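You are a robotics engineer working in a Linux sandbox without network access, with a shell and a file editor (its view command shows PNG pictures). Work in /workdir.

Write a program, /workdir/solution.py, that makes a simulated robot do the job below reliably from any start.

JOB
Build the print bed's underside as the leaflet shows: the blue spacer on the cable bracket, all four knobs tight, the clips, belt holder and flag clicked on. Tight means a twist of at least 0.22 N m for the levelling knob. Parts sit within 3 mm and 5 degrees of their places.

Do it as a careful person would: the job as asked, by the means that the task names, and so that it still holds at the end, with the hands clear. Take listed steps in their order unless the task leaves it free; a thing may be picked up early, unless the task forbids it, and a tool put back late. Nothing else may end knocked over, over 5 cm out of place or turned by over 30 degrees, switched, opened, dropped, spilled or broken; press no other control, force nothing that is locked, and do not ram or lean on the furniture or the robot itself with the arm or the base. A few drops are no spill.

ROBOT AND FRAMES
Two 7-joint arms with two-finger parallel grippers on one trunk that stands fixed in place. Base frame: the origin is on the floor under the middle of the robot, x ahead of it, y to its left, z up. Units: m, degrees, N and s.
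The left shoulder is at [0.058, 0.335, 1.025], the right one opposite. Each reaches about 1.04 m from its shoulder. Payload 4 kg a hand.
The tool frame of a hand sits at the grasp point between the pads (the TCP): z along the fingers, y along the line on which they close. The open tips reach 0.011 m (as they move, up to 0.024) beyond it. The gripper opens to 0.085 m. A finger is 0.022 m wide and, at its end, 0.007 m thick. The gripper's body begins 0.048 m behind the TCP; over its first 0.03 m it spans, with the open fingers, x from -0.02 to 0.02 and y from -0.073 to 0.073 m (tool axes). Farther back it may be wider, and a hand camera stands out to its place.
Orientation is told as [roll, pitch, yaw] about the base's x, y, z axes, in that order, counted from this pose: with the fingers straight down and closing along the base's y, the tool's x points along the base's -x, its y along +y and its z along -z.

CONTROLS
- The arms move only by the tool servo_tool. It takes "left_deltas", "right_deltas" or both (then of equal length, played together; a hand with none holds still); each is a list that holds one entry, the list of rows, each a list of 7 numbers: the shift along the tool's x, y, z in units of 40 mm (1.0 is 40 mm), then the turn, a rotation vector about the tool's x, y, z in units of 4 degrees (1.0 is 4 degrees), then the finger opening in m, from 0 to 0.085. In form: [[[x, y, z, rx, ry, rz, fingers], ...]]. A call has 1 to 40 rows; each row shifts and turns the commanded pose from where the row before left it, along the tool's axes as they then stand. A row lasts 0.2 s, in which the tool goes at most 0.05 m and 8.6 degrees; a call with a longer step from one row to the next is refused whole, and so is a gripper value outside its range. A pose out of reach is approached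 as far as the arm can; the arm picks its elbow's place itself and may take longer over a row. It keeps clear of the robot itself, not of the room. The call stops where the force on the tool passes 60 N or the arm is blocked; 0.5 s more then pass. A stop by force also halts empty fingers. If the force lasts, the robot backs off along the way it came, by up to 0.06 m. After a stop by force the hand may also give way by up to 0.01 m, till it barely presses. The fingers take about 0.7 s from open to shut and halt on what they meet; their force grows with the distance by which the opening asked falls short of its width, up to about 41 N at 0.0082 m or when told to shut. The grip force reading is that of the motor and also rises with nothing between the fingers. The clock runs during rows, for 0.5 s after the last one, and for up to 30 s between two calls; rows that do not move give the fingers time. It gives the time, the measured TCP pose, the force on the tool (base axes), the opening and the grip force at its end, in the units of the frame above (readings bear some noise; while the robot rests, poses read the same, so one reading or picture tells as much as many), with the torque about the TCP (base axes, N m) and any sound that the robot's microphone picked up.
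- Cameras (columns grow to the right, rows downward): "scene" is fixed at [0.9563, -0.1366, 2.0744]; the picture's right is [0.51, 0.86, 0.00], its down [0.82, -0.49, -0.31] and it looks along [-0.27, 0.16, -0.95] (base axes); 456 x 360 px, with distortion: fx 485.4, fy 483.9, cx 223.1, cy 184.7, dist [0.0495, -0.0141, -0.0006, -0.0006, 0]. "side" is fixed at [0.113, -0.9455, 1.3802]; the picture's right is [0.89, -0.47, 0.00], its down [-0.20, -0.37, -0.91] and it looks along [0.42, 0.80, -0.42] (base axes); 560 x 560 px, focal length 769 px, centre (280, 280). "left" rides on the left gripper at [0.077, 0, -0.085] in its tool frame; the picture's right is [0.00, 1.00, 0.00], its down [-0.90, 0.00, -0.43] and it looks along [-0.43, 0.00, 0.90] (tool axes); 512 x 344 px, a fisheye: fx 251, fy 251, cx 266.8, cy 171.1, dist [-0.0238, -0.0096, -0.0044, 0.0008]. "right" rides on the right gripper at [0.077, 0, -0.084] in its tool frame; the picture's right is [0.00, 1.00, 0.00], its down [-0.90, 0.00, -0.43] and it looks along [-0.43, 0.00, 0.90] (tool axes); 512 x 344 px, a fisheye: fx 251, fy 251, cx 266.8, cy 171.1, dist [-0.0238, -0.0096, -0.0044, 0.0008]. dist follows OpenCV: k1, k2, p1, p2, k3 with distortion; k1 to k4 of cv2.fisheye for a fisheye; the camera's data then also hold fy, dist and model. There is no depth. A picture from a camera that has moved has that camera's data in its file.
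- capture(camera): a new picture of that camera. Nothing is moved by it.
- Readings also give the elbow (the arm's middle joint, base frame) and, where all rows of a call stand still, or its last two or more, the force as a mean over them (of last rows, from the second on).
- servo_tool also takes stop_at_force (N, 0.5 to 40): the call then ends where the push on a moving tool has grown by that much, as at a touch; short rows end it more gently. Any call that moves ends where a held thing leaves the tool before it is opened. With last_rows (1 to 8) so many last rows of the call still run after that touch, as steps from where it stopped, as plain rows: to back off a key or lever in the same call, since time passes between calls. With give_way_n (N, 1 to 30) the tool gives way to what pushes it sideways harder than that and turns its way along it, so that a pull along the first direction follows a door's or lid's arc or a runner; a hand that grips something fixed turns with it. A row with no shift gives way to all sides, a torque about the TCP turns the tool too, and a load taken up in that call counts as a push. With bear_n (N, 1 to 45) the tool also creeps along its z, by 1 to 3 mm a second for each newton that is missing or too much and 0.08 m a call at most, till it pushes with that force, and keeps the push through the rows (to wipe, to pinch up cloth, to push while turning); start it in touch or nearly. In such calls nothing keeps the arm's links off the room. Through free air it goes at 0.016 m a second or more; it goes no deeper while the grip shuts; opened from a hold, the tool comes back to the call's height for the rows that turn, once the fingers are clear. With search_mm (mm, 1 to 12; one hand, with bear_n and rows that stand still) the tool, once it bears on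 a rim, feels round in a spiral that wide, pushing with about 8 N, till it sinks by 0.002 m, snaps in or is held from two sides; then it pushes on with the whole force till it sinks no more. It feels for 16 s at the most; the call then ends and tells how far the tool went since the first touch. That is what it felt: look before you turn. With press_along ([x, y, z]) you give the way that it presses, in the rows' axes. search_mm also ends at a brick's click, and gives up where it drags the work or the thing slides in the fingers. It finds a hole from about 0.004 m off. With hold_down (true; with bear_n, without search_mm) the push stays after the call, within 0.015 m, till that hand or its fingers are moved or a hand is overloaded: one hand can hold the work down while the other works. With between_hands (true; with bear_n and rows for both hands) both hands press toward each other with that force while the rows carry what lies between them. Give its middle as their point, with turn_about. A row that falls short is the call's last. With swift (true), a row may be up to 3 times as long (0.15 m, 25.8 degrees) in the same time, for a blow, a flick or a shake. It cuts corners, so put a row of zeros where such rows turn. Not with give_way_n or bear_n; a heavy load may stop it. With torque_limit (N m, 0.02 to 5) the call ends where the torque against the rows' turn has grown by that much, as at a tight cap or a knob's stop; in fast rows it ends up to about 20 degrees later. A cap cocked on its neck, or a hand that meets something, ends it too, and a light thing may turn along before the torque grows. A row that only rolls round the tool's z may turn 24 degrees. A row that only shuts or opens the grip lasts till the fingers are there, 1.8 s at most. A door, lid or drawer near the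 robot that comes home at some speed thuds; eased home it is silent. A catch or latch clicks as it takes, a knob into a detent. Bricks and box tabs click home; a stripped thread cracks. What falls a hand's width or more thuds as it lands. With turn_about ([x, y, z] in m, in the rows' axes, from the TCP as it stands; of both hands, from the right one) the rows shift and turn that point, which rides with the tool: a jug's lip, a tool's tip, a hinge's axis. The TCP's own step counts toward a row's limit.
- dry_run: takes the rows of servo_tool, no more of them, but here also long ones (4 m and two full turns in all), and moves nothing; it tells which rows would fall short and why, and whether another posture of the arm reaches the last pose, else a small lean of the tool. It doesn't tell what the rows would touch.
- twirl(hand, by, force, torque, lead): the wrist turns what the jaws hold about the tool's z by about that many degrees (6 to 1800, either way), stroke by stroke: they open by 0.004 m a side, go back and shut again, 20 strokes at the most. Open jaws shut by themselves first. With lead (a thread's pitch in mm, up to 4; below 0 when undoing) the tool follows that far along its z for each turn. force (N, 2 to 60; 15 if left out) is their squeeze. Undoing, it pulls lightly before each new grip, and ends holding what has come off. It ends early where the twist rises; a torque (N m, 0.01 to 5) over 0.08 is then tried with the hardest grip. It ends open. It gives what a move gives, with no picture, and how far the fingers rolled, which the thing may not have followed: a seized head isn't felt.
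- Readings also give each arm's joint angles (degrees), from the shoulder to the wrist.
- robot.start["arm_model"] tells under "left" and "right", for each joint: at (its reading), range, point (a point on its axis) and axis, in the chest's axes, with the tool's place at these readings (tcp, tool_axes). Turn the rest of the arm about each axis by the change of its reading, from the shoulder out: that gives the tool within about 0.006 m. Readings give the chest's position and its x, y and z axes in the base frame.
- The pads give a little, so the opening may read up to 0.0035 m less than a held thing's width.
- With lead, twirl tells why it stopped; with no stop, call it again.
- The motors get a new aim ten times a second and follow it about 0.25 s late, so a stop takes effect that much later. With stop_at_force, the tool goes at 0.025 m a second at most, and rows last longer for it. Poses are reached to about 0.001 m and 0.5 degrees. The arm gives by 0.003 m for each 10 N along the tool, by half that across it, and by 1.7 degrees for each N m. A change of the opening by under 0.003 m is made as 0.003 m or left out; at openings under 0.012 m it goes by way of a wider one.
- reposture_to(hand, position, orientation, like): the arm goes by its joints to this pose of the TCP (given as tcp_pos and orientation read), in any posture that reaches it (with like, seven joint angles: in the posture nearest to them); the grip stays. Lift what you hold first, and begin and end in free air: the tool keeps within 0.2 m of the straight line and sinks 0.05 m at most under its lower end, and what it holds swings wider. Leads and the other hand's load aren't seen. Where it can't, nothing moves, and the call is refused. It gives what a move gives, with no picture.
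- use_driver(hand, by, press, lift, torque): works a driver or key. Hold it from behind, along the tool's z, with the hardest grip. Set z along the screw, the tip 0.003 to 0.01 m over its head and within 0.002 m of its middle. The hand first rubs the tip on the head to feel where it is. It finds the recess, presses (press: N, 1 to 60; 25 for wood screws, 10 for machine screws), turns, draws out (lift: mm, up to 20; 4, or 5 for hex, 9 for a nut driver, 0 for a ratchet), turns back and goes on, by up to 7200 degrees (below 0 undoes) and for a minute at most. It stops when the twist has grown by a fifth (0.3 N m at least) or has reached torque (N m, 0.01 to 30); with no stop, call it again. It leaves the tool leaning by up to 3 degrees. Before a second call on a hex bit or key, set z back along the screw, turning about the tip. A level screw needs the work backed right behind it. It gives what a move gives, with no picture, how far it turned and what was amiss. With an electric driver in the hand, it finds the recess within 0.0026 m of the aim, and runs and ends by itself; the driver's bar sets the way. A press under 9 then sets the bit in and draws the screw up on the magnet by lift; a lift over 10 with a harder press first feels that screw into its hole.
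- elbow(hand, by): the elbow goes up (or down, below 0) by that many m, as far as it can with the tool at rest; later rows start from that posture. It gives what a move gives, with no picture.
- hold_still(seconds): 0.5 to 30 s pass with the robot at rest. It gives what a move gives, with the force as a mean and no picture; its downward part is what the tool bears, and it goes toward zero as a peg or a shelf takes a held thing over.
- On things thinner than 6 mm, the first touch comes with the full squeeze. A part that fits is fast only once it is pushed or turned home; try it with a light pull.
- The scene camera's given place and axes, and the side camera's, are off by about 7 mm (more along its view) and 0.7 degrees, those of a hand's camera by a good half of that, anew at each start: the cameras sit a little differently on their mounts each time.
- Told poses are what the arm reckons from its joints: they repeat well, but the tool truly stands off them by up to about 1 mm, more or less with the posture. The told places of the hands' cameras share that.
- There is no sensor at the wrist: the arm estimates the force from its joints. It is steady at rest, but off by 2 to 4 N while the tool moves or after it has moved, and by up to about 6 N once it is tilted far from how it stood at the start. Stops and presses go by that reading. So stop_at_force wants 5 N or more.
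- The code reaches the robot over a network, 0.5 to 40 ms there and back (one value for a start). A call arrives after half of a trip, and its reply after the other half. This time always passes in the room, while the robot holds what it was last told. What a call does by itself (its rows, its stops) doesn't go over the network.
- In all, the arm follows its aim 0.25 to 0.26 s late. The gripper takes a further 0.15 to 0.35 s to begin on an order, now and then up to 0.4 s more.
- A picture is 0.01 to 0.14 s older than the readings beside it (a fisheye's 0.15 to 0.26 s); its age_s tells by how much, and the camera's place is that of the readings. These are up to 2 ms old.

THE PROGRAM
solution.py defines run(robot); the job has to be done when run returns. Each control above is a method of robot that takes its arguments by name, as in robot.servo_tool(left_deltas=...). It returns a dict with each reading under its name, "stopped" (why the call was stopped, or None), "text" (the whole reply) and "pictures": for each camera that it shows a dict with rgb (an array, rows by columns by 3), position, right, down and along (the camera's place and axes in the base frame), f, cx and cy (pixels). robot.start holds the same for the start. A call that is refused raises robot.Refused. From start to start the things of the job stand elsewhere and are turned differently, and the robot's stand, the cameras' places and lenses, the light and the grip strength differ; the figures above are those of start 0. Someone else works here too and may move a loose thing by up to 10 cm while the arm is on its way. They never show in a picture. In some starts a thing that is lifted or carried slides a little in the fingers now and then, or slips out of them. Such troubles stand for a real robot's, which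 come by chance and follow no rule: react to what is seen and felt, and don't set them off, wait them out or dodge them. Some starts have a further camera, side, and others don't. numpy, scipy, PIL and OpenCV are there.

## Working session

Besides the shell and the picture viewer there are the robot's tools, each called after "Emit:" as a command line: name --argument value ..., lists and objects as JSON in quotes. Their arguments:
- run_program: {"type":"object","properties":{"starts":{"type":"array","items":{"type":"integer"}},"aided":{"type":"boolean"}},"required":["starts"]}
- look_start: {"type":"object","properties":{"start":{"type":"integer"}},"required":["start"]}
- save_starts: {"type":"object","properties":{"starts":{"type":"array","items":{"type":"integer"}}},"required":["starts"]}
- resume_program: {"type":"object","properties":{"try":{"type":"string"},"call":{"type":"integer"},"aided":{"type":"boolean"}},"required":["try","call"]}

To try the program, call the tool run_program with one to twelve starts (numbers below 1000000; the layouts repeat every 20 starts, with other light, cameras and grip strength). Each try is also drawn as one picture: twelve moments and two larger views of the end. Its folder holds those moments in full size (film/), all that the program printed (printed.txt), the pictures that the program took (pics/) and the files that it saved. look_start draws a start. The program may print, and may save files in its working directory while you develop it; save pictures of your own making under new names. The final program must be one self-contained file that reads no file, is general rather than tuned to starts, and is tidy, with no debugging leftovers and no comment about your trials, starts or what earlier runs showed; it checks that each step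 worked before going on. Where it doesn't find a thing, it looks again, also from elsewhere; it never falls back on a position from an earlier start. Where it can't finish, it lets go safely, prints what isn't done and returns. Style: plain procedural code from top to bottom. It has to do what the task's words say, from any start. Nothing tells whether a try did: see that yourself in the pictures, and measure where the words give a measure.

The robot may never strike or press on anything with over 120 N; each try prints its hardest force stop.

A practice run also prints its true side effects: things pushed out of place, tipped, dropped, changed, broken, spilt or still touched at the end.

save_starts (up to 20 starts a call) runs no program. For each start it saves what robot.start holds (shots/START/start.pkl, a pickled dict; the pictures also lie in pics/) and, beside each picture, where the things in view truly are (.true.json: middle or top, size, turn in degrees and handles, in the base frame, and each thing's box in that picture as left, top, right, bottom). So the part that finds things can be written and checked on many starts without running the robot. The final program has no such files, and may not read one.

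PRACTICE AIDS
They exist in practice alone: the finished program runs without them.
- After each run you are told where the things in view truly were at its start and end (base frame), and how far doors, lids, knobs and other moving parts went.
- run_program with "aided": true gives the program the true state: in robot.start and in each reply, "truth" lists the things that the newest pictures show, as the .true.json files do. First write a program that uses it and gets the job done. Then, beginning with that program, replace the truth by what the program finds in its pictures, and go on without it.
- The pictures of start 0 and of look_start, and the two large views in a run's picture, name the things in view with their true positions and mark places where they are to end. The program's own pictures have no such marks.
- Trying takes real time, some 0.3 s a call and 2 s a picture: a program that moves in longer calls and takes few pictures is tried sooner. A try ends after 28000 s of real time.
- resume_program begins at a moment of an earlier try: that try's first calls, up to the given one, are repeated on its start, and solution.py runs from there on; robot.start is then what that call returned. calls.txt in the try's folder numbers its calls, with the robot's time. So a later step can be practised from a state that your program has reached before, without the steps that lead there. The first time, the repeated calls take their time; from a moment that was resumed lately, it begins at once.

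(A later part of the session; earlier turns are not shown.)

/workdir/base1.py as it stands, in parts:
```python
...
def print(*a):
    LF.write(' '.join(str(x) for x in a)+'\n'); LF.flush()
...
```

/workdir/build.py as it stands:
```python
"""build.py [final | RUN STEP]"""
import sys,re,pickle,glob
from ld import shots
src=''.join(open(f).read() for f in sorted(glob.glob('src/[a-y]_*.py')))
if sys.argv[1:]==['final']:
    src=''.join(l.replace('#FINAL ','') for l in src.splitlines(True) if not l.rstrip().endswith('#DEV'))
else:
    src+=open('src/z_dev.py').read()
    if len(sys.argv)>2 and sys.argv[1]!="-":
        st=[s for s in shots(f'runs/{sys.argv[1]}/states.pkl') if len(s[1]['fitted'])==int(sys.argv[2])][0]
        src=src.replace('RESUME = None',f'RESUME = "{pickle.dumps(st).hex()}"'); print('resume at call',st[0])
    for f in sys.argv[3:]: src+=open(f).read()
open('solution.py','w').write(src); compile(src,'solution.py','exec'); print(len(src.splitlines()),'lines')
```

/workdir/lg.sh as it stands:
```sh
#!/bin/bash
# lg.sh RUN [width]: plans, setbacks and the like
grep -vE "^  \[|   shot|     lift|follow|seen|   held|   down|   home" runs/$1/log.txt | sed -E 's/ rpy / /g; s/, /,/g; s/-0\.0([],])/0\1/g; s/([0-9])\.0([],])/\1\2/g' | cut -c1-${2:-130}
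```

Emit:
resume_program --try "041_start36" --call 577

```text
start 36: the program ran to its end; ended at 1194 s after 38 calls; force stops 0; side effects: none; picture: runs/044_start36/film.png
truly, at the start (base frame, m): cable bracket middle [0.827, 0.209, 0.758], turned -180.0 degrees; short bed spacer middle [0.777, 0.225, 0.756], turned -90.0 degrees; long bed spacer middle [0.73, 0.225, 0.758], turned -90.0 degrees; long bed spacer middle [0.683, 0.225, 0.758], turned -90.0 degrees; long bed spacer middle [0.636, 0.225, 0.758], turned -90.0 degrees; bed carriage middle [0.715, 0.363, 0.767], turned -90.0 degrees; linear bearing middle [0.769, -0.213, 0.76], turned -90.0 degrees; linear bearing middle [0.769, -0.273, 0.76], turned -90.0 degrees; linear bearing middle [0.701, -0.273, 0.76], turned -90.0 degrees; levelling knob middle [0.771, -0.073, 0.757], turned -90.0 degrees; levelling knob middle [0.771, -0.143, 0.757], turned -90.0 degrees; levelling knob middle [0.701, -0.073, 0.757], turned -90.0 degrees; levelling knob middle [0.701, -0.143, 0.757], turned -90.0 degrees; bearing clip middle [0.637, -0.202, 0.762], turned -90.0 degrees; bearing clip middle [0.637, -0.272, 0.762], turned -90.0 degrees; bearing clip middle [0.701, -0.212, 0.762], turned -90.0 degrees
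truly, at the end (base frame, m): cable bracket middle [0.784, 0.149, 0.758], turned -91.0 degrees; long bed spacer middle [0.765, -0.001, 0.762], turned -104.0 degrees; long bed spacer middle [0.615, 0.0, 0.762], turned -143.0 degrees; bed carriage middle [0.692, 0.074, 0.777], turned -91.0 degrees; linear bearing middle [0.719, 0.111, 0.786], turned -90.0 degrees; linear bearing middle [0.691, 0.037, 0.786], turned 91.0 degrees; linear bearing middle [0.667, 0.112, 0.786], turned -91.0 degrees; levelling knob middle [0.772, -0.074, 0.757], turned -90.0 degrees; levelling knob middle [0.772, -0.144, 0.757], turned -90.0 degrees; levelling knob middle [0.716, -0.044, 0.757], turned -66.0 degrees; levelling knob middle [0.765, -0.001, 0.783], turned -70.0 degrees; bearing clip middle [0.691, 0.037, 0.788], turned -91.0 degrees; bearing clip middle [0.718, 0.111, 0.788], turned -91.0 degrees; bearing clip middle [0.666, 0.112, 0.788], turned -91.0 degrees; belt holder middle [0.692, 0.075, 0.785], turned -91.0 degrees; end stop flag middle [0.638, -0.138, 0.762], turned -90.0 degrees
All parts are fitted.
```

```bash
cd /workdir && ./lg.sh 044_start36 | head -30
```

```text
STEP 13 belt holder call 550 t 1123.4
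  plan shift right cost 13.5 [646.6,-67.2,756.9] [90,0,-55.7] take [623.7,-82.8,772.2] [180,-60,34.3]
  set down [638.3,-72.9,749] [0,0,84.3]
  plan left pitch 0 cost 2.9 0 take [637.8,-72.3,777.4] [180,0,174.3]
   pressed 14 off [-0.2,0.4,5.7]
   check belt holder 0.82 [0.1,0.1,-0.4] [-0.1,0.1,-0.2]
```

```bash
cd /workdir && python build.py final && python lint.py | grep -v "unused local"; awk 'length>120' solution.py | wc -l; grep -nE "log\(|dev_|DEV|FINAL|open\(|pickle|truth|start [0-9]" solution.py; cp solution.py tmp/final_045.py; rm -rf tmp/src_045; cp -r src tmp/src_045; tail -32 solution.py
```

```text
1895 lines
unused globals ['SCREW_TOP', 'make_model', 'run']
long lines []
0
476:    ratio = np.log((cv2.GaussianBlur(shot["rgb"], (0, 0), 0.7) + 6.0) / (cv2.medianBlur(shot["rgb"], 75) + 6.0))
684:    layers = np.float32(np.dstack([np.log(shot["tone"].mean(2)), coloured | ~shot["clear"]]))
            if off is None or abs(yaw_of(off)) < 1.8:
                return
            fit_part(job, kind, base, place, off)
        except Setback as trouble:
            print(f"{kind}: {trouble}; trying again")
        back_off(job)


def run(robot):
    start = robot.start
    job = {"robot": robot, "now": start, "heard": "", "turned": 0.0, "working": None, "held": None, "last seen": None,
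           "bed": None, "fitted": [], "loose": [], "glimpses": [], "free spots": [], "misses": [], "blocked": [],
           "in place": False, "laid": None, "tares": {hand: [] for hand in HANDS},
           "mount": dict.fromkeys(HANDS, np.eye(4)), "opening": dict.fromkeys(HANDS, 0.085),
           "posture": {hand: start[hand + "_joint angles"] for hand in HANDS},
           "shoulder": {hand: np.add(start["arm_model"][hand]["point"][1], start["chest position"]) for hand in HANDS}}
    job["aim"] = {hand: tool_pose(job, hand) for hand in HANDS}
    try:
        calibrate_cameras(job)
        for kind, base, place in STEPS:
            do_step(job, kind, base, place)
            if kind == "carriage":
                straighten_bracket(job)
    except (GiveUp, Setback) as trouble:
        print("Stopped:", trouble)
    for leave in (back_off, park):
        try:
            leave(job)
        except Setback as trouble:
            print("While clearing the hands:", trouble)
    left = [kind for kind, _, _ in STEPS[len(job["fitted"]):]]
    print("Not fitted: " + ", ".join(left) if left else "All parts are fitted.")
```

Emit:
run_program --starts '[152,153,154,155,156,157,158,159,160,161,162,163]'

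```text
start 152: the program ran to its end; ended at 1209 s after 559 calls; force stops 0; side effects: none; picture: runs/045_start152/film.png
truly, at the start (base frame, m): cable bracket middle [0.827, 0.209, 0.758], turned -180.0 degrees; short bed spacer middle [0.777, 0.225, 0.756], turned -90.0 degrees; long bed spacer middle [0.73, 0.225, 0.758], turned -90.0 degrees; long bed spacer middle [0.683, 0.225, 0.758], turned -90.0 degrees; long bed spacer middle [0.636, 0.225, 0.758], turned -90.0 degrees; bed carriage middle [0.715, 0.363, 0.767], turned -90.0 degrees; linear bearing middle [0.769, -0.213, 0.76], turned -90.0 degrees; linear bearing middle [0.769, -0.273, 0.76], turned -90.0 degrees; linear bearing middle [0.701, -0.273, 0.76], turned -90.0 degrees; levelling knob middle [0.771, -0.073, 0.757], turned -90.0 degrees; levelling knob middle [0.771, -0.143, 0.757], turned -90.0 degrees; levelling knob middle [0.701, -0.073, 0.757], turned -90.0 degrees; levelling knob middle [0.701, -0.143, 0.757], turned -90.0 degrees; bearing clip middle [0.637, -0.202, 0.762], turned -90.0 degrees; bearing clip middle [0.637, -0.272, 0.762], turned -90.0 degrees; bearing clip middle [0.701, -0.212, 0.762], turned -90.0 degrees
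truly, at the end (base frame, m): cable bracket middle [0.781, 0.149, 0.758], turned -91.0 degrees; short bed spacer middle [0.765, 0.149, 0.764], turned -91.0 degrees; long bed spacer middle [0.613, 0.0, 0.762], turned -101.0 degrees; long bed spacer middle [0.615, 0.15, 0.762], turned -94.0 degrees; long bed spacer middle [0.763, -0.002, 0.762], turned -118.0 degrees; bed carriage middle [0.689, 0.074, 0.777], turned -91.0 degrees; linear bearing middle [0.663, 0.112, 0.786], turned -91.0 degrees; linear bearing middle [0.688, 0.037, 0.786], turned -91.0 degrees; linear bearing middle [0.715, 0.11, 0.786], turned -91.0 degrees; levelling knob middle [0.763, -0.001, 0.783], turned -68.0 degrees; levelling knob middle [0.615, 0.15, 0.783], turned -121.0 degrees; levelling knob middle [0.765, 0.149, 0.783], turned -87.0 degrees; levelling knob middle [0.613, 0.0, 0.783], turned -99.0 degrees; bearing clip middle [0.663, 0.112, 0.788], turned -91.0 degrees; bearing clip middle [0.688, 0.037, 0.788], turned -91.0 degrees; bearing clip middle [0.715, 0.111, 0.788], turned -91.0 degrees
All parts are fitted.

start 153: the program ran to its end; ended at 1202 s after 564 calls; force stops 0; side effects: none; picture: runs/045_start153/film.png
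truly, at the start (base frame, m): cable bracket middle [0.827, 0.209, 0.758], turned -180.0 degrees; short bed spacer middle [0.777, 0.225, 0.756], turned -90.0 degrees; long bed spacer middle [0.73, 0.225, 0.758], turned -90.0 degrees; long bed spacer middle [0.683, 0.225, 0.758], turned -90.0 degrees; long bed spacer middle [0.636, 0.225, 0.758], turned -90.0 degrees; bed carriage middle [0.715, 0.363, 0.767], turned -90.0 degrees; linear bearing middle [0.769, -0.213, 0.76], turned -90.0 degrees; linear bearing middle [0.769, -0.273, 0.76], turned -90.0 degrees; linear bearing middle [0.701, -0.273, 0.76], turned -90.0 degrees; levelling knob middle [0.771, -0.073, 0.757], turned -90.0 degrees; levelling knob middle [0.771, -0.143, 0.757], turned -90.0 degrees; levelling knob middle [0.701, -0.073, 0.757], turned -90.0 degrees; levelling knob middle [0.701, -0.143, 0.757], turned -90.0 degrees; bearing clip middle [0.637, -0.202, 0.762], turned -90.0 degrees; bearing clip middle [0.637, -0.272, 0.762], turned -90.0 degrees; bearing clip middle [0.701, -0.212, 0.762], turned -90.0 degrees
truly, at the end (base frame, m): cable bracket middle [0.783, 0.148, 0.758], turned -92.0 degrees; short bed spacer middle [0.767, 0.149, 0.764], turned -95.0 degrees; long bed spacer middle [0.764, -0.002, 0.762], turned -107.0 degrees; long bed spacer middle [0.614, 0.001, 0.762], turned -119.0 degrees; long bed spacer middle [0.617, 0.15, 0.762], turned -89.0 degrees; bed carriage middle [0.69, 0.074, 0.777], turned -91.0 degrees; linear bearing middle [0.665, 0.112, 0.786], turned -91.0 degrees; linear bearing middle [0.69, 0.038, 0.786], turned -91.0 degrees; linear bearing middle [0.717, 0.111, 0.786], turned 89.0 degrees; levelling knob middle [0.614, 0.001, 0.783], turned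 29.0 degrees; levelling knob middle [0.617, 0.151, 0.783], turned -112.0 degrees; levelling knob middle [0.767, 0.148, 0.783], turned -65.0 degrees; levelling knob middle [0.764, -0.002, 0.783], turned -54.0 degrees; bearing clip middle [0.665, 0.112, 0.788], turned -91.0 degrees; bearing clip middle [0.69, 0.037, 0.788], turned -91.0 degrees; bearing clip middle [0.717, 0.111, 0.788], turned -91.0 degrees
All parts are fitted.

start 154: the program ran to its end; ended at 1335 s after 627 calls; force stops 0; side effects: none; picture: runs/045_start154/film.png
truly, at the start (base frame, m): cable bracket middle [0.827, 0.209, 0.758], turned -180.0 degrees; short bed spacer middle [0.777, 0.225, 0.756], turned -90.0 degrees; long bed spacer middle [0.73, 0.225, 0.758], turned -90.0 degrees; long bed spacer middle [0.683, 0.225, 0.758], turned -90.0 degrees; long bed spacer middle [0.636, 0.225, 0.758], turned -90.0 degrees; bed carriage middle [0.715, 0.363, 0.767], turned -90.0 degrees; linear bearing middle [0.769, -0.213, 0.76], turned -90.0 degrees; linear bearing middle [0.769, -0.273, 0.76], turned -90.0 degrees; linear bearing middle [0.701, -0.273, 0.76], turned -90.0 degrees; levelling knob middle [0.771, -0.073, 0.757], turned -90.0 degrees; levelling knob middle [0.771, -0.143, 0.757], turned -90.0 degrees; levelling knob middle [0.701, -0.073, 0.757], turned -90.0 degrees; levelling knob middle [0.701, -0.143, 0.757], turned -90.0 degrees; bearing clip middle [0.637, -0.202, 0.762], turned -90.0 degrees; bearing clip middle [0.637, -0.272, 0.762], turned -90.0 degrees; bearing clip middle [0.701, -0.212, 0.762], turned -90.0 degrees
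truly, at the end (base frame, m): cable bracket middle [0.782, 0.147, 0.758], turned -91.0 degrees; short bed spacer middle [0.766, 0.148, 0.764], turned -158.0 degrees; long bed spacer middle [0.617, 0.149, 0.762], turned -104.0 degrees; long bed spacer middle [0.615, -0.001, 0.762], turned -108.0 degrees; long bed spacer middle [0.765, -0.003, 0.762], turned -106.0 degrees; bed carriage middle [0.69, 0.073, 0.777], turned -91.0 degrees; linear bearing middle [0.665, 0.111, 0.786], turned -91.0 degrees; linear bearing middle [0.69, 0.036, 0.786], turned -91.0 degrees; linear bearing middle [0.717, 0.11, 0.786], turned -91.0 degrees; levelling knob middle [0.615, -0.001, 0.783], turned 15.0 degrees; levelling knob middle [0.617, 0.149, 0.783], turned -128.0 degrees; levelling knob middle [0.767, 0.147, 0.783], turned -106.0 degrees; levelling knob middle [0.765, -0.003, 0.783], turned -59.0 degrees; bearing clip middle [0.665, 0.111, 0.788], turned -92.0 degrees; bearing clip middle [0.69, 0.036, 0.788], turned -91.0 degrees; bearing clip middle [0.717, 0.11, 0.788], turned -91.0 degrees
blue spacer: the fingers didn't get hold of it; trying again
blue spacer: it slipped out of the fingers; trying again
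All parts are fitted.

start 155: the program ran to its end; ended at 1231 s after 581 calls; force stops 0; side effects: none; picture: runs/045_start155/film.png
truly, at the start (base frame, m): cable bracket middle [0.827, 0.209, 0.758], turned -180.0 degrees; short bed spacer middle [0.777, 0.225, 0.756], turned -90.0 degrees; long bed spacer middle [0.73, 0.225, 0.758], turned -90.0 degrees; long bed spacer middle [0.683, 0.225, 0.758], turned -90.0 degrees; long bed spacer middle [0.636, 0.225, 0.758], turned -90.0 degrees; bed carriage middle [0.715, 0.363, 0.767], turned -90.0 degrees; linear bearing middle [0.769, -0.213, 0.76], turned -90.0 degrees; linear bearing middle [0.769, -0.273, 0.76], turned -90.0 degrees; linear bearing middle [0.701, -0.273, 0.76], turned -90.0 degrees; levelling knob middle [0.771, -0.073, 0.757], turned -90.0 degrees; levelling knob middle [0.771, -0.143, 0.757], turned -90.0 degrees; levelling knob middle [0.701, -0.073, 0.757], turned -90.0 degrees; levelling knob middle [0.701, -0.143, 0.757], turned -90.0 degrees; bearing clip middle [0.637, -0.202, 0.762], turned -90.0 degrees; bearing clip middle [0.637, -0.272, 0.762], turned -90.0 degrees; bearing clip middle [0.701, -0.212, 0.762], turned -90.0 degrees
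truly, at the end (base frame, m): cable bracket middle [0.782, 0.15, 0.758], turned -91.0 degrees; short bed spacer middle [0.766, 0.15, 0.764], turned -91.0 degrees; long bed spacer middle [0.613, 0.001, 0.762], turned -115.0 degrees; long bed spacer middle [0.615, 0.152, 0.762], turned -90.0 degrees; long bed spacer middle [0.764, -0.001, 0.762], turned -107.0 degrees; bed carriage middle [0.69, 0.076, 0.777], turned -91.0 degrees; linear bearing middle [0.665, 0.114, 0.786], turned -91.0 degrees; linear bearing middle [0.69, 0.039, 0.786], turned -91.0 degrees; linear bearing middle [0.716, 0.112, 0.786], turned -91.0 degrees; levelling knob middle [0.763, -0.001, 0.783], turned -80.0 degrees; levelling knob middle [0.613, 0.002, 0.783], turned 20.0 degrees; levelling knob middle [0.766, 0.149, 0.783], turned -77.0 degrees; levelling knob middle [0.616, 0.151, 0.783], turned -122.0 degrees; bearing clip middle [0.665, 0.113, 0.788], turned -91.0 degrees; bearing clip middle [0.69, 0.039, 0.788], turned -91.0 degrees; bearing clip middle [0.717, 0.112, 0.788], turned -91.0 degrees
All parts are fitted.

start 156: the program ran to its end; ended at 1776 s after 779 calls; force stops 0; side effects: none; picture: runs/045_start156/film.png
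truly, at the start (base frame, m): cable bracket middle [0.827, 0.209, 0.758], turned -180.0 degrees; short bed spacer middle [0.777, 0.225, 0.756], turned -90.0 degrees; long bed spacer middle [0.73, 0.225, 0.758], turned -90.0 degrees; long bed spacer middle [0.683, 0.225, 0.758], turned -90.0 degrees; long bed spacer middle [0.636, 0.225, 0.758], turned -90.0 degrees; bed carriage middle [0.715, 0.363, 0.767], turned -90.0 degrees; linear bearing middle [0.769, -0.213, 0.76], turned -90.0 degrees; linear bearing middle [0.769, -0.273, 0.76], turned -90.0 degrees; linear bearing middle [0.701, -0.273, 0.76], turned -90.0 degrees; levelling knob middle [0.771, -0.073, 0.757], turned -90.0 degrees; levelling knob middle [0.771, -0.143, 0.757], turned -90.0 degrees; levelling knob middle [0.701, -0.073, 0.757], turned -90.0 degrees; levelling knob middle [0.701, -0.143, 0.757], turned -90.0 degrees; bearing clip middle [0.637, -0.202, 0.762], turned -90.0 degrees; bearing clip middle [0.637, -0.272, 0.762], turned -90.0 degrees; bearing clip middle [0.701, -0.212, 0.762], turned -90.0 degrees
truly, at the end (base frame, m): cable bracket middle [0.515, 0.296, 0.754], turned 24.0 degrees; short bed spacer middle [0.521, 0.28, 0.76], turned 18.0 degrees; long bed spacer middle [0.578, 0.141, 0.762], turned 23.0 degrees; long bed spacer middle [0.716, 0.198, 0.77], turned 5.0 degrees; long bed spacer middle [0.66, 0.337, 0.767], turned 14.0 degrees; bed carriage middle [0.618, 0.24, 0.78], turned 22.0 degrees; linear bearing middle [0.774, -0.207, 0.76], turned -92.0 degrees; linear bearing middle [0.773, -0.267, 0.76], turned -92.0 degrees; linear bearing middle [0.705, -0.265, 0.76], turned -92.0 degrees; levelling knob middle [0.715, 0.198, 0.795], turned -63.0 degrees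; levelling knob middle [0.576, 0.142, 0.783], turned -26.0 degrees; levelling knob middle [0.52, 0.281, 0.779], turned -139.0 degrees; levelling knob middle [0.659, 0.337, 0.787], turned -17.0 degrees; bearing clip middle [0.643, -0.193, 0.762], turned -92.0 degrees; bearing clip middle [0.641, -0.263, 0.762], turned -92.0 degrees; bearing clip middle [0.706, -0.205, 0.762], turned -92.0 degrees
knob: the bed isn't where it was; trying again
knob: it doesn't go into its place; trying again
knob: the knob isn't on its screw; trying again
knob: the knob isn't on its screw; trying again
knob: it doesn't sit in the fingers as it should; trying again
knob: the bed isn't where it was; trying again
knob: the knob isn't on its screw; trying again
knob: the bed isn't where it was; trying again
knob: the hand didn't get where it was to go
knob: the knob isn't on its screw; trying again
Stopped: the knob couldn't be fitted
Not fitted: knob, bearing, bearing, bearing, clip, clip, clip, belt holder, flag

start 157: the program ran to its end; ended at 1267 s after 617 calls; force stops 0; side effects: none; picture: runs/045_start157/film.png
truly, at the start (base frame, m): cable bracket middle [0.827, 0.209, 0.758], turned -180.0 degrees; short bed spacer middle [0.777, 0.225, 0.756], turned -90.0 degrees; long bed spacer middle [0.73, 0.225, 0.758], turned -90.0 degrees; long bed spacer middle [0.683, 0.225, 0.758], turned -90.0 degrees; long bed spacer middle [0.636, 0.225, 0.758], turned -90.0 degrees; bed carriage middle [0.715, 0.363, 0.767], turned -90.0 degrees; linear bearing middle [0.769, -0.213, 0.76], turned -90.0 degrees; linear bearing middle [0.769, -0.273, 0.76], turned -90.0 degrees; linear bearing middle [0.701, -0.273, 0.76], turned -90.0 degrees; levelling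 knob middle [0.771, -0.073, 0.757], turned -90.0 degrees; levelling knob middle [0.771, -0.143, 0.757], turned -90.0 degrees; levelling knob middle [0.701, -0.073, 0.757], turned -90.0 degrees; levelling knob middle [0.701, -0.143, 0.757], turned -90.0 degrees; bearing clip middle [0.637, -0.202, 0.762], turned -90.0 degrees; bearing clip middle [0.637, -0.272, 0.762], turned -90.0 degrees; bearing clip middle [0.701, -0.212, 0.762], turned -90.0 degrees
truly, at the end (base frame, m): cable bracket middle [0.783, 0.15, 0.758], turned -91.0 degrees; short bed spacer middle [0.766, 0.15, 0.764], turned -103.0 degrees; long bed spacer middle [0.614, 0.002, 0.762], turned -117.0 degrees; long bed spacer middle [0.616, 0.152, 0.762], turned -93.0 degrees; long bed spacer middle [0.764, 0.0, 0.762], turned -119.0 degrees; bed carriage middle [0.69, 0.076, 0.777], turned -91.0 degrees; linear bearing middle [0.665, 0.114, 0.786], turned -91.0 degrees; linear bearing middle [0.69, 0.039, 0.786], turned -91.0 degrees; linear bearing middle [0.717, 0.113, 0.786], turned -91.0 degrees; levelling knob middle [0.764, 0.0, 0.783], turned -60.0 degrees; levelling knob middle [0.616, 0.152, 0.783], turned -119.0 degrees; levelling knob middle [0.766, 0.15, 0.783], turned -62.0 degrees; levelling knob middle [0.614, 0.002, 0.783], turned -51.0 degrees; bearing clip middle [0.665, 0.113, 0.788], turned -91.0 degrees; bearing clip middle [0.69, 0.039, 0.788], turned -91.0 degrees; bearing clip middle [0.717, 0.113, 0.788], turned -91.0 degrees
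All parts are fitted.

start 158: the program ran to its end; ended at 1233 s after 564 calls; force stops 0; side effects: none; picture: runs/045_start158/film.png
truly, at the start (base frame, m): cable bracket middle [0.827, 0.209, 0.758], turned -180.0 degrees; short bed spacer middle [0.777, 0.225, 0.756], turned -90.0 degrees; long bed spacer middle [0.73, 0.225, 0.758], turned -90.0 degrees; long bed spacer middle [0.683, 0.225, 0.758], turned -90.0 degrees; long bed spacer middle [0.636, 0.225, 0.758], turned -90.0 degrees; bed carriage middle [0.715, 0.363, 0.767], turned -90.0 degrees; linear bearing middle [0.769, -0.213, 0.76], turned -90.0 degrees; linear bearing middle [0.769, -0.273, 0.76], turned -90.0 degrees; linear bearing middle [0.701, -0.273, 0.76], turned -90.0 degrees; levelling knob middle [0.771, -0.073, 0.757], turned -90.0 degrees; levelling knob middle [0.771, -0.143, 0.757], turned -90.0 degrees; levelling knob middle [0.701, -0.073, 0.757], turned -90.0 degrees; levelling knob middle [0.701, -0.143, 0.757], turned -90.0 degrees; bearing clip middle [0.637, -0.202, 0.762], turned -90.0 degrees; bearing clip middle [0.637, -0.272, 0.762], turned -90.0 degrees; bearing clip middle [0.701, -0.212, 0.762], turned -90.0 degrees
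truly, at the end (base frame, m): cable bracket middle [0.782, 0.149, 0.758], turned -90.0 degrees; short bed spacer middle [0.766, 0.148, 0.764], turned -91.0 degrees; long bed spacer middle [0.616, 0.151, 0.762], turned -93.0 degrees; long bed spacer middle [0.763, -0.001, 0.762], turned -108.0 degrees; long bed spacer middle [0.614, 0.001, 0.762], turned -117.0 degrees; bed carriage middle [0.69, 0.075, 0.777], turned -91.0 degrees; linear bearing middle [0.665, 0.113, 0.786], turned -91.0 degrees; linear bearing middle [0.69, 0.038, 0.786], turned -91.0 degrees; linear bearing middle [0.717, 0.112, 0.786], turned -91.0 degrees; levelling knob middle [0.764, -0.001, 0.783], turned -86.0 degrees; levelling knob middle [0.614, 0.001, 0.783], turned 15.0 degrees; levelling knob middle [0.766, 0.149, 0.783], turned -61.0 degrees; levelling knob middle [0.616, 0.151, 0.783], turned -111.0 degrees; bearing clip middle [0.665, 0.112, 0.788], turned -91.0 degrees; bearing clip middle [0.69, 0.038, 0.788], turned -91.0 degrees; bearing clip middle [0.717, 0.111, 0.788], turned -91.0 degrees
All parts are fitted.

start 159: the program ran to its end; ended at 1292 s after 601 calls; force stops 0; side effects: none; picture: runs/045_start159/film.png
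truly, at the start (base frame, m): cable bracket middle [0.827, 0.209, 0.758], turned -180.0 degrees; short bed spacer middle [0.777, 0.225, 0.756], turned -90.0 degrees; long bed spacer middle [0.73, 0.225, 0.758], turned -90.0 degrees; long bed spacer middle [0.683, 0.225, 0.758], turned -90.0 degrees; long bed spacer middle [0.636, 0.225, 0.758], turned -90.0 degrees; bed carriage middle [0.715, 0.363, 0.767], turned -90.0 degrees; linear bearing middle [0.769, -0.213, 0.76], turned -90.0 degrees; linear bearing middle [0.769, -0.273, 0.76], turned -90.0 degrees; linear bearing middle [0.701, -0.273, 0.76], turned -90.0 degrees; levelling knob middle [0.771, -0.073, 0.757], turned -90.0 degrees; levelling knob middle [0.771, -0.143, 0.757], turned -90.0 degrees; levelling knob middle [0.701, -0.073, 0.757], turned -90.0 degrees; levelling knob middle [0.701, -0.143, 0.757], turned -90.0 degrees; bearing clip middle [0.637, -0.202, 0.762], turned -90.0 degrees; bearing clip middle [0.637, -0.272, 0.762], turned -90.0 degrees; bearing clip middle [0.701, -0.212, 0.762], turned -90.0 degrees
truly, at the end (base frame, m): cable bracket middle [0.784, 0.147, 0.758], turned -93.0 degrees; short bed spacer middle [0.768, 0.149, 0.764], turned 23.0 degrees; long bed spacer middle [0.619, 0.151, 0.762], turned -100.0 degrees; long bed spacer middle [0.616, 0.001, 0.762], turned -104.0 degrees; long bed spacer middle [0.766, -0.002, 0.762], turned -112.0 degrees; bed carriage middle [0.692, 0.074, 0.777], turned -91.0 degrees; linear bearing middle [0.666, 0.112, 0.786], turned -91.0 degrees; linear bearing middle [0.691, 0.037, 0.786], turned -91.0 degrees; linear bearing middle [0.718, 0.111, 0.786], turned -91.0 degrees; levelling knob middle [0.616, 0.001, 0.783], turned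 8.0 degrees; levelling knob middle [0.618, 0.151, 0.783], turned -140.0 degrees; levelling knob middle [0.768, 0.149, 0.783], turned -98.0 degrees; levelling knob middle [0.766, -0.001, 0.783], turned -47.0 degrees; bearing clip middle [0.691, 0.037, 0.788], turned -91.0 degrees; bearing clip middle [0.718, 0.111, 0.788], turned -91.0 degrees; bearing clip middle [0.666, 0.112, 0.788], turned -91.0 degrees
blue spacer: the fingers didn't get hold of it; trying again
All parts are fitted.

start 160: the program ran to its end; ended at 1243 s after 596 calls; force stops 0; side effects: none; picture: runs/045_start160/film.png
truly, at the start (base frame, m): cable bracket middle [0.827, 0.209, 0.758], turned -180.0 degrees; short bed spacer middle [0.777, 0.225, 0.756], turned -90.0 degrees; long bed spacer middle [0.73, 0.225, 0.758], turned -90.0 degrees; long bed spacer middle [0.683, 0.225, 0.758], turned -90.0 degrees; long bed spacer middle [0.636, 0.225, 0.758], turned -90.0 degrees; bed carriage middle [0.715, 0.363, 0.767], turned -90.0 degrees; linear bearing middle [0.769, -0.213, 0.76], turned -90.0 degrees; linear bearing middle [0.769, -0.273, 0.76], turned -90.0 degrees; linear bearing middle [0.701, -0.273, 0.76], turned -90.0 degrees; levelling knob middle [0.771, -0.073, 0.757], turned -90.0 degrees; levelling knob middle [0.771, -0.143, 0.757], turned -90.0 degrees; levelling knob middle [0.701, -0.073, 0.757], turned -90.0 degrees; levelling knob middle [0.701, -0.143, 0.757], turned -90.0 degrees; bearing clip middle [0.637, -0.202, 0.762], turned -90.0 degrees; bearing clip middle [0.637, -0.272, 0.762], turned -90.0 degrees; bearing clip middle [0.701, -0.212, 0.762], turned -90.0 degrees
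truly, at the end (base frame, m): cable bracket middle [0.782, 0.148, 0.758], turned -90.0 degrees; short bed spacer middle [0.767, 0.149, 0.764], turned -93.0 degrees; long bed spacer middle [0.614, 0.0, 0.762], turned -105.0 degrees; long bed spacer middle [0.764, -0.002, 0.762], turned -108.0 degrees; long bed spacer middle [0.616, 0.151, 0.762], turned -89.0 degrees; bed carriage middle [0.691, 0.075, 0.777], turned -91.0 degrees; linear bearing middle [0.666, 0.112, 0.786], turned -91.0 degrees; linear bearing middle [0.691, 0.038, 0.786], turned -90.0 degrees; linear bearing middle [0.718, 0.112, 0.786], turned 90.0 degrees; levelling knob middle [0.764, -0.002, 0.783], turned -64.0 degrees; levelling knob middle [0.614, 0.001, 0.783], turned 61.0 degrees; levelling knob middle [0.767, 0.148, 0.783], turned -78.0 degrees; levelling knob middle [0.617, 0.151, 0.783], turned -126.0 degrees; bearing clip middle [0.691, 0.038, 0.788], turned -91.0 degrees; bearing clip middle [0.717, 0.111, 0.788], turned -91.0 degrees; bearing clip middle [0.665, 0.112, 0.788], turned -91.0 degrees
All parts are fitted.

start 161: the program ran to its end; ended at 1283 s after 609 calls; force stops 0; side effects: none; picture: runs/045_start161/film.png
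truly, at the start (base frame, m): cable bracket middle [0.827, 0.209, 0.758], turned -180.0 degrees; short bed spacer middle [0.777, 0.225, 0.756], turned -90.0 degrees; long bed spacer middle [0.73, 0.225, 0.758], turned -90.0 degrees; long bed spacer middle [0.683, 0.225, 0.758], turned -90.0 degrees; long bed spacer middle [0.636, 0.225, 0.758], turned -90.0 degrees; bed carriage middle [0.715, 0.363, 0.767], turned -90.0 degrees; linear bearing middle [0.769, -0.213, 0.76], turned -90.0 degrees; linear bearing middle [0.769, -0.273, 0.76], turned -90.0 degrees; linear bearing middle [0.701, -0.273, 0.76], turned -90.0 degrees; levelling knob middle [0.771, -0.073, 0.757], turned -90.0 degrees; levelling knob middle [0.771, -0.143, 0.757], turned -90.0 degrees; levelling knob middle [0.701, -0.073, 0.757], turned -90.0 degrees; levelling knob middle [0.701, -0.143, 0.757], turned -90.0 degrees; bearing clip middle [0.637, -0.202, 0.762], turned -90.0 degrees; bearing clip middle [0.637, -0.272, 0.762], turned -90.0 degrees; bearing clip middle [0.701, -0.212, 0.762], turned -90.0 degrees
truly, at the end (base frame, m): cable bracket middle [0.781, 0.151, 0.758], turned -88.0 degrees; short bed spacer middle [0.765, 0.151, 0.764], turned -83.0 degrees; long bed spacer middle [0.612, 0.003, 0.762], turned -105.0 degrees; long bed spacer middle [0.762, 0.001, 0.762], turned 21.0 degrees; long bed spacer middle [0.615, 0.153, 0.762], turned -84.0 degrees; bed carriage middle [0.688, 0.077, 0.777], turned -91.0 degrees; linear bearing middle [0.663, 0.114, 0.786], turned -90.0 degrees; linear bearing middle [0.688, 0.04, 0.786], turned -91.0 degrees; linear bearing middle [0.715, 0.112, 0.786], turned -91.0 degrees; levelling knob middle [0.613, 0.002, 0.783], turned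 33.0 degrees; levelling knob middle [0.614, 0.152, 0.783], turned -109.0 degrees; levelling knob middle [0.764, 0.151, 0.783], turned -83.0 degrees; levelling knob middle [0.763, 0.001, 0.783], turned -33.0 degrees; bearing clip middle [0.715, 0.113, 0.788], turned -91.0 degrees; bearing clip middle [0.688, 0.04, 0.788], turned -91.0 degrees; bearing clip middle [0.663, 0.114, 0.788], turned -91.0 degrees
red spacer: it slipped out of the fingers; trying again
bearing: it slipped out of the fingers; trying again
All parts are fitted.

start 162: the program ran to its end; ended at 1213 s after 565 calls; force stops 0; side effects: none; picture: runs/045_start162/film.png
truly, at the start (base frame, m): cable bracket middle [0.827, 0.209, 0.758], turned -180.0 degrees; short bed spacer middle [0.777, 0.225, 0.756], turned -90.0 degrees; long bed spacer middle [0.73, 0.225, 0.758], turned -90.0 degrees; long bed spacer middle [0.683, 0.225, 0.758], turned -90.0 degrees; long bed spacer middle [0.636, 0.225, 0.758], turned -90.0 degrees; bed carriage middle [0.715, 0.363, 0.767], turned -90.0 degrees; linear bearing middle [0.769, -0.213, 0.76], turned -90.0 degrees; linear bearing middle [0.769, -0.273, 0.76], turned -90.0 degrees; linear bearing middle [0.701, -0.273, 0.76], turned -90.0 degrees; levelling knob middle [0.771, -0.073, 0.757], turned -90.0 degrees; levelling knob middle [0.771, -0.143, 0.757], turned -90.0 degrees; levelling knob middle [0.701, -0.073, 0.757], turned -90.0 degrees; levelling knob middle [0.701, -0.143, 0.757], turned -90.0 degrees; bearing clip middle [0.637, -0.202, 0.762], turned -90.0 degrees; bearing clip middle [0.637, -0.272, 0.762], turned -90.0 degrees; bearing clip middle [0.701, -0.212, 0.762], turned -90.0 degrees
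truly, at the end (base frame, m): cable bracket middle [0.781, 0.148, 0.758], turned -92.0 degrees; short bed spacer middle [0.764, 0.149, 0.764], turned -93.0 degrees; long bed spacer middle [0.613, 0.0, 0.762], turned -116.0 degrees; long bed spacer middle [0.763, -0.001, 0.762], turned -107.0 degrees; long bed spacer middle [0.615, 0.151, 0.762], turned -91.0 degrees; bed carriage middle [0.69, 0.074, 0.777], turned -91.0 degrees; linear bearing middle [0.664, 0.111, 0.786], turned -91.0 degrees; linear bearing middle [0.689, 0.038, 0.786], turned -91.0 degrees; linear bearing middle [0.716, 0.112, 0.786], turned -91.0 degrees; levelling knob middle [0.613, 0.0, 0.783], turned 21.0 degrees; levelling knob middle [0.615, 0.15, 0.783], turned -116.0 degrees; levelling knob middle [0.765, 0.149, 0.783], turned -90.0 degrees; levelling knob middle [0.763, -0.001, 0.783], turned -71.0 degrees; bearing clip middle [0.664, 0.112, 0.788], turned -91.0 degrees; bearing clip middle [0.689, 0.037, 0.788], turned -91.0 degrees; bearing clip middle [0.716, 0.111, 0.788], turned -91.0 degrees
All parts are fitted.

start 163: the program ran to its end; ended at 1253 s after 582 calls; force stops 0; side effects: none; picture: runs/045_start163/film.png
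truly, at the start (base frame, m): cable bracket middle [0.827, 0.209, 0.758], turned -180.0 degrees; short bed spacer middle [0.777, 0.225, 0.756], turned -90.0 degrees; long bed spacer middle [0.73, 0.225, 0.758], turned -90.0 degrees; long bed spacer middle [0.683, 0.225, 0.758], turned -90.0 degrees; long bed spacer middle [0.636, 0.225, 0.758], turned -90.0 degrees; bed carriage middle [0.715, 0.363, 0.767], turned -90.0 degrees; linear bearing middle [0.769, -0.213, 0.76], turned -90.0 degrees; linear bearing middle [0.769, -0.273, 0.76], turned -90.0 degrees; linear bearing middle [0.701, -0.273, 0.76], turned -90.0 degrees; levelling knob middle [0.771, -0.073, 0.757], turned -90.0 degrees; levelling knob middle [0.771, -0.143, 0.757], turned -90.0 degrees; levelling knob middle [0.701, -0.073, 0.757], turned -90.0 degrees; levelling knob middle [0.701, -0.143, 0.757], turned -90.0 degrees; bearing clip middle [0.637, -0.202, 0.762], turned -90.0 degrees; bearing clip middle [0.637, -0.272, 0.762], turned -90.0 degrees; bearing clip middle [0.701, -0.212, 0.762], turned -90.0 degrees
truly, at the end (base frame, m): cable bracket middle [0.783, 0.149, 0.758], turned -92.0 degrees; short bed spacer middle [0.768, 0.149, 0.764], turned -97.0 degrees; long bed spacer middle [0.615, 0.001, 0.762], turned -106.0 degrees; long bed spacer middle [0.617, 0.151, 0.762], turned -92.0 degrees; long bed spacer middle [0.765, -0.001, 0.762], turned -117.0 degrees; bed carriage middle [0.691, 0.075, 0.777], turned -91.0 degrees; linear bearing middle [0.691, 0.039, 0.786], turned -91.0 degrees; linear bearing middle [0.666, 0.113, 0.786], turned -90.0 degrees; linear bearing middle [0.718, 0.112, 0.786], turned -91.0 degrees; levelling knob middle [0.765, -0.001, 0.783], turned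 -46.0 degrees; levelling knob middle [0.617, 0.151, 0.783], turned -115.0 degrees; levelling knob middle [0.767, 0.149, 0.783], turned -74.0 degrees; levelling knob middle [0.615, 0.001, 0.783], turned 21.0 degrees; bearing clip middle [0.666, 0.112, 0.788], turned -91.0 degrees; bearing clip middle [0.691, 0.038, 0.788], turned -91.0 degrees; bearing clip middle [0.718, 0.112, 0.788], turned -91.0 degrees
knob: the fingers didn't get hold of it; trying again
All parts are fitted.
```

```bash
cd /workdir; ls runs/045_start156 runs/045_start156/film; ls runs/045_start156/pics | grep png | tr '\n' ' ' | cut -c1-900; echo; head -3 runs/045_start156/calls.txt | cut -c1-300; grep -n capture runs/045_start156/calls.txt | awk '{printf "%s ",$1}' | cut -c1-900; cat o4.py
```

```text
runs/045_start156:
calls.txt
film
film.png
pics
printed.txt
solution.py

runs/045_start156/film:
00_0s.png
01_53s.png
02_107s.png
03_172s.png
04_276s.png
05_395s.png
06_619s.png
07_806s.png
08_1001s.png
09_1241s.png
10_1450s.png
11_1776s.png
000_left.png 000_right.png 000_scene.png 000_side.png 003_left.png 004_right.png 010_right.png 013_right.png 017_right.png 022_left.png 026_left.png 029_left.png 038_left.png 043_right.png 048_left.png 051_left.png 057_left.png 066_left.png 069_left.png 075_left.png 084_left.png 086_left.png 093_left.png 100_left.png 102_left.png 108_left.png 115_left.png 117_left.png 123_left.png 130_left.png 132_left.png 138_left.png 145_left.png 149_left.png 151_left.png 157_left.png 165_left.png 168_left.png 172_left.png 174_left.png 180_left.png 268_left.png 271_left.png 276_left.png 386_left.png 389_right.png 395_right.png 499_right.png 501_right.png 506_right.png 516_right.png 524_right.png 539_right.png 542_right.png 545_right.png 547_right.png 552_right.png 554_right.png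 611_right.png 614_right.png 617_right.png 620_right.png 629_right.png 631_right.png 636_right.png 638_right.png 685_left.png 6

1 1.7 s servo_tool
2 3.5 s servo_tool
3 3.5 s capture
3:3 4:4 8:8 11:11 14:14 18:18 21:21 24:24 31:31 35:35 39:39 41:41 46:46 54:54 56:56 61:61 69:69 71:71 76:76 82:82 84:84 89:89 95:95 97:97 102:102 108:108 110:110 115:115 121:121 124:124 126:126 131:131 138:138 141:141 144:144 146:146 151:151 230:230 232:232 237:237 340:340 343:343 348:348 447:447 449:449 454:454 463:463 471:471 485:485 488:488 491:491 493:493 498:498 500:500 554:554 557:557 560:560 563:563 572:572 574:574 579:579 581:581 626:626 629:629 632:632 634:634 639:639 641:641 649:649 651:651 659:659 667:667 670:670 673:673 675:675 680:680 682:682 690:690 698:698 706:706 709:709 712:712 714:714 719:719 721:721 735:735 738:738 741:741 744:744 747:747 749:749 754:754 764:764 767:767 770:770 


def run(robot):
    """from a moment at which the left hand has just shut on the first knob"""
    start, hand = robot.start, "left"
    job = {"robot": robot, "now": start, "heard": "", "turned": 1400.0, "working": hand, "held": None, "last seen": None,
           "bed": frame((0.69, 0.075, 0.7487)), "fitted": [], "loose": [], "in place": True, "width": 0.035, "tares": {"left": [], "right": []},
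           "opening": {"left": 0.0, "right": 0.085},
           "shoulder": {'left': np.array([0.0583, 0.3353, 1.0247]), 'right': np.array([0.0581, -0.3348, 1.0247])}}
    job["aim"] = {h: tool_pose(job, h) for h in HANDS}
    tool = job["aim"][hand]
    yaw, pitch = yaw_of(tool[:3, :3] @ FINGERS_DOWN), 4 * round(start["left_orientation"][1] / 4)
    knob = frame((tool @ inverse(grip_on("knob", np.eye(4), yaw, pitch)))[:3, 3])
    job["held"] = ("knob", inverse(tool) @ knob)
    log('probe', yaw, pitch, pstr(knob))
    real = call

    def limited(*a, **k):
        if DEV['n'] > 75:
            raise GiveUp('enough')
        return real(*a, **k)
    globals()['call'] = limited
    try:
        print(screw_down(job, hand, pitch))
    except (GiveUp, Setback) as e:
        print(e)
```

View /workdir/runs/045_start156/film.png

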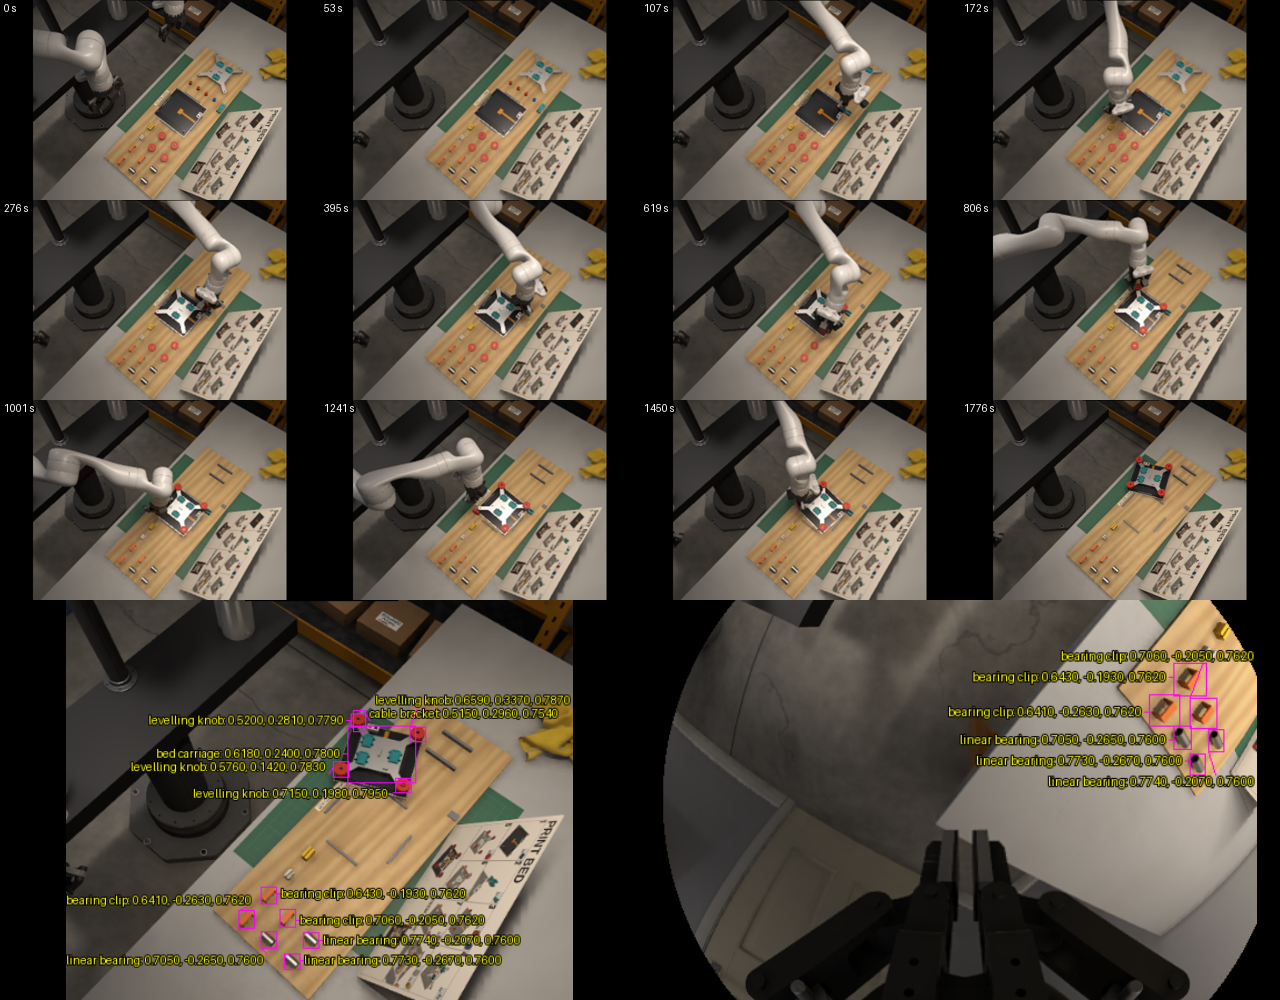

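```bash
cd /workdir && python - <<'EOF'
import cv2,glob,numpy as np,re
fs=sorted(f for f in glob.glob('runs/045_start156/pics/*.png') if not '/000' in f)
calls=[int(l.split()[0]) for l in open('runs/045_start156/calls.txt') if 'capture' in l]
print(len(fs),len(calls))
ims=[]
for f,c in zip(fs,calls):
    if 447<=c<=581:
        im=cv2.imread(f)[::-1,::-1][20:330,90:400].copy(); cv2.putText(im,str(c),(4,16),0,.6,(0,255,255),1); ims.append(im)
while len(ims)%6: ims.append(ims[0]*0)
cv2.imwrite('tmp/a.png',np.vstack([np.hstack(ims[i:i+6]) for i in range(0,len(ims),6)]))
EOF
sed -n '447,502p' runs/045_start156/calls.txt | awk '{printf "%s:%s%s ",$1,$2,($4=="capture"?"C":"")}'; cat runs/045_start156/pics/506_right.json
```

```text
95 95
447:965.5C 448:968.6 449:968.6C 450:970.0 451:971.9 452:973.4 453:979.5 454:979.5C 455:980.7 456:981.4 457:982.6 458:983.9 459:1001.0 460:1001.7 461:1003.0 462:1005.3 463:1005.4C 464:1006.6 465:1007.3 466:1008.4 467:1009.4 468:1026.0 469:1026.8 470:1028.1 471:1028.1C 472:1029.1 473:1029.8 474:1031.0 475:1031.9 476:1048.6 477:1049.3 478:1050.2 479:1056.6 480:1057.3 481:1058.6 482:1059.5 483:1066.2 484:1067.5 485:1067.5C 486:1071.0 487:1071.9 488:1071.9C 489:1075.2 490:1076.2 491:1076.2C 492:1079.8 493:1079.8C 494:1081.4 495:1083.3 496:1084.8 497:1089.0 498:1089.0C 499:1091.4 500:1091.4C 501:1092.4 502:1093.1 {"position": [0.5585, 0.0334, 0.9103], "right": [0.5182, 0.8553, -0.0012], "down": [0.8166, -0.4943, 0.2982], "along": [0.2544, -0.1556, -0.9545], "f": 251.0, "cx": 266.8, "cy": 171.1, "fy": 251.0, "dist": [-0.0238, -0.0096, -0.0044, 0.0008], "model": "fisheye", "age_s": 0.191}
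```

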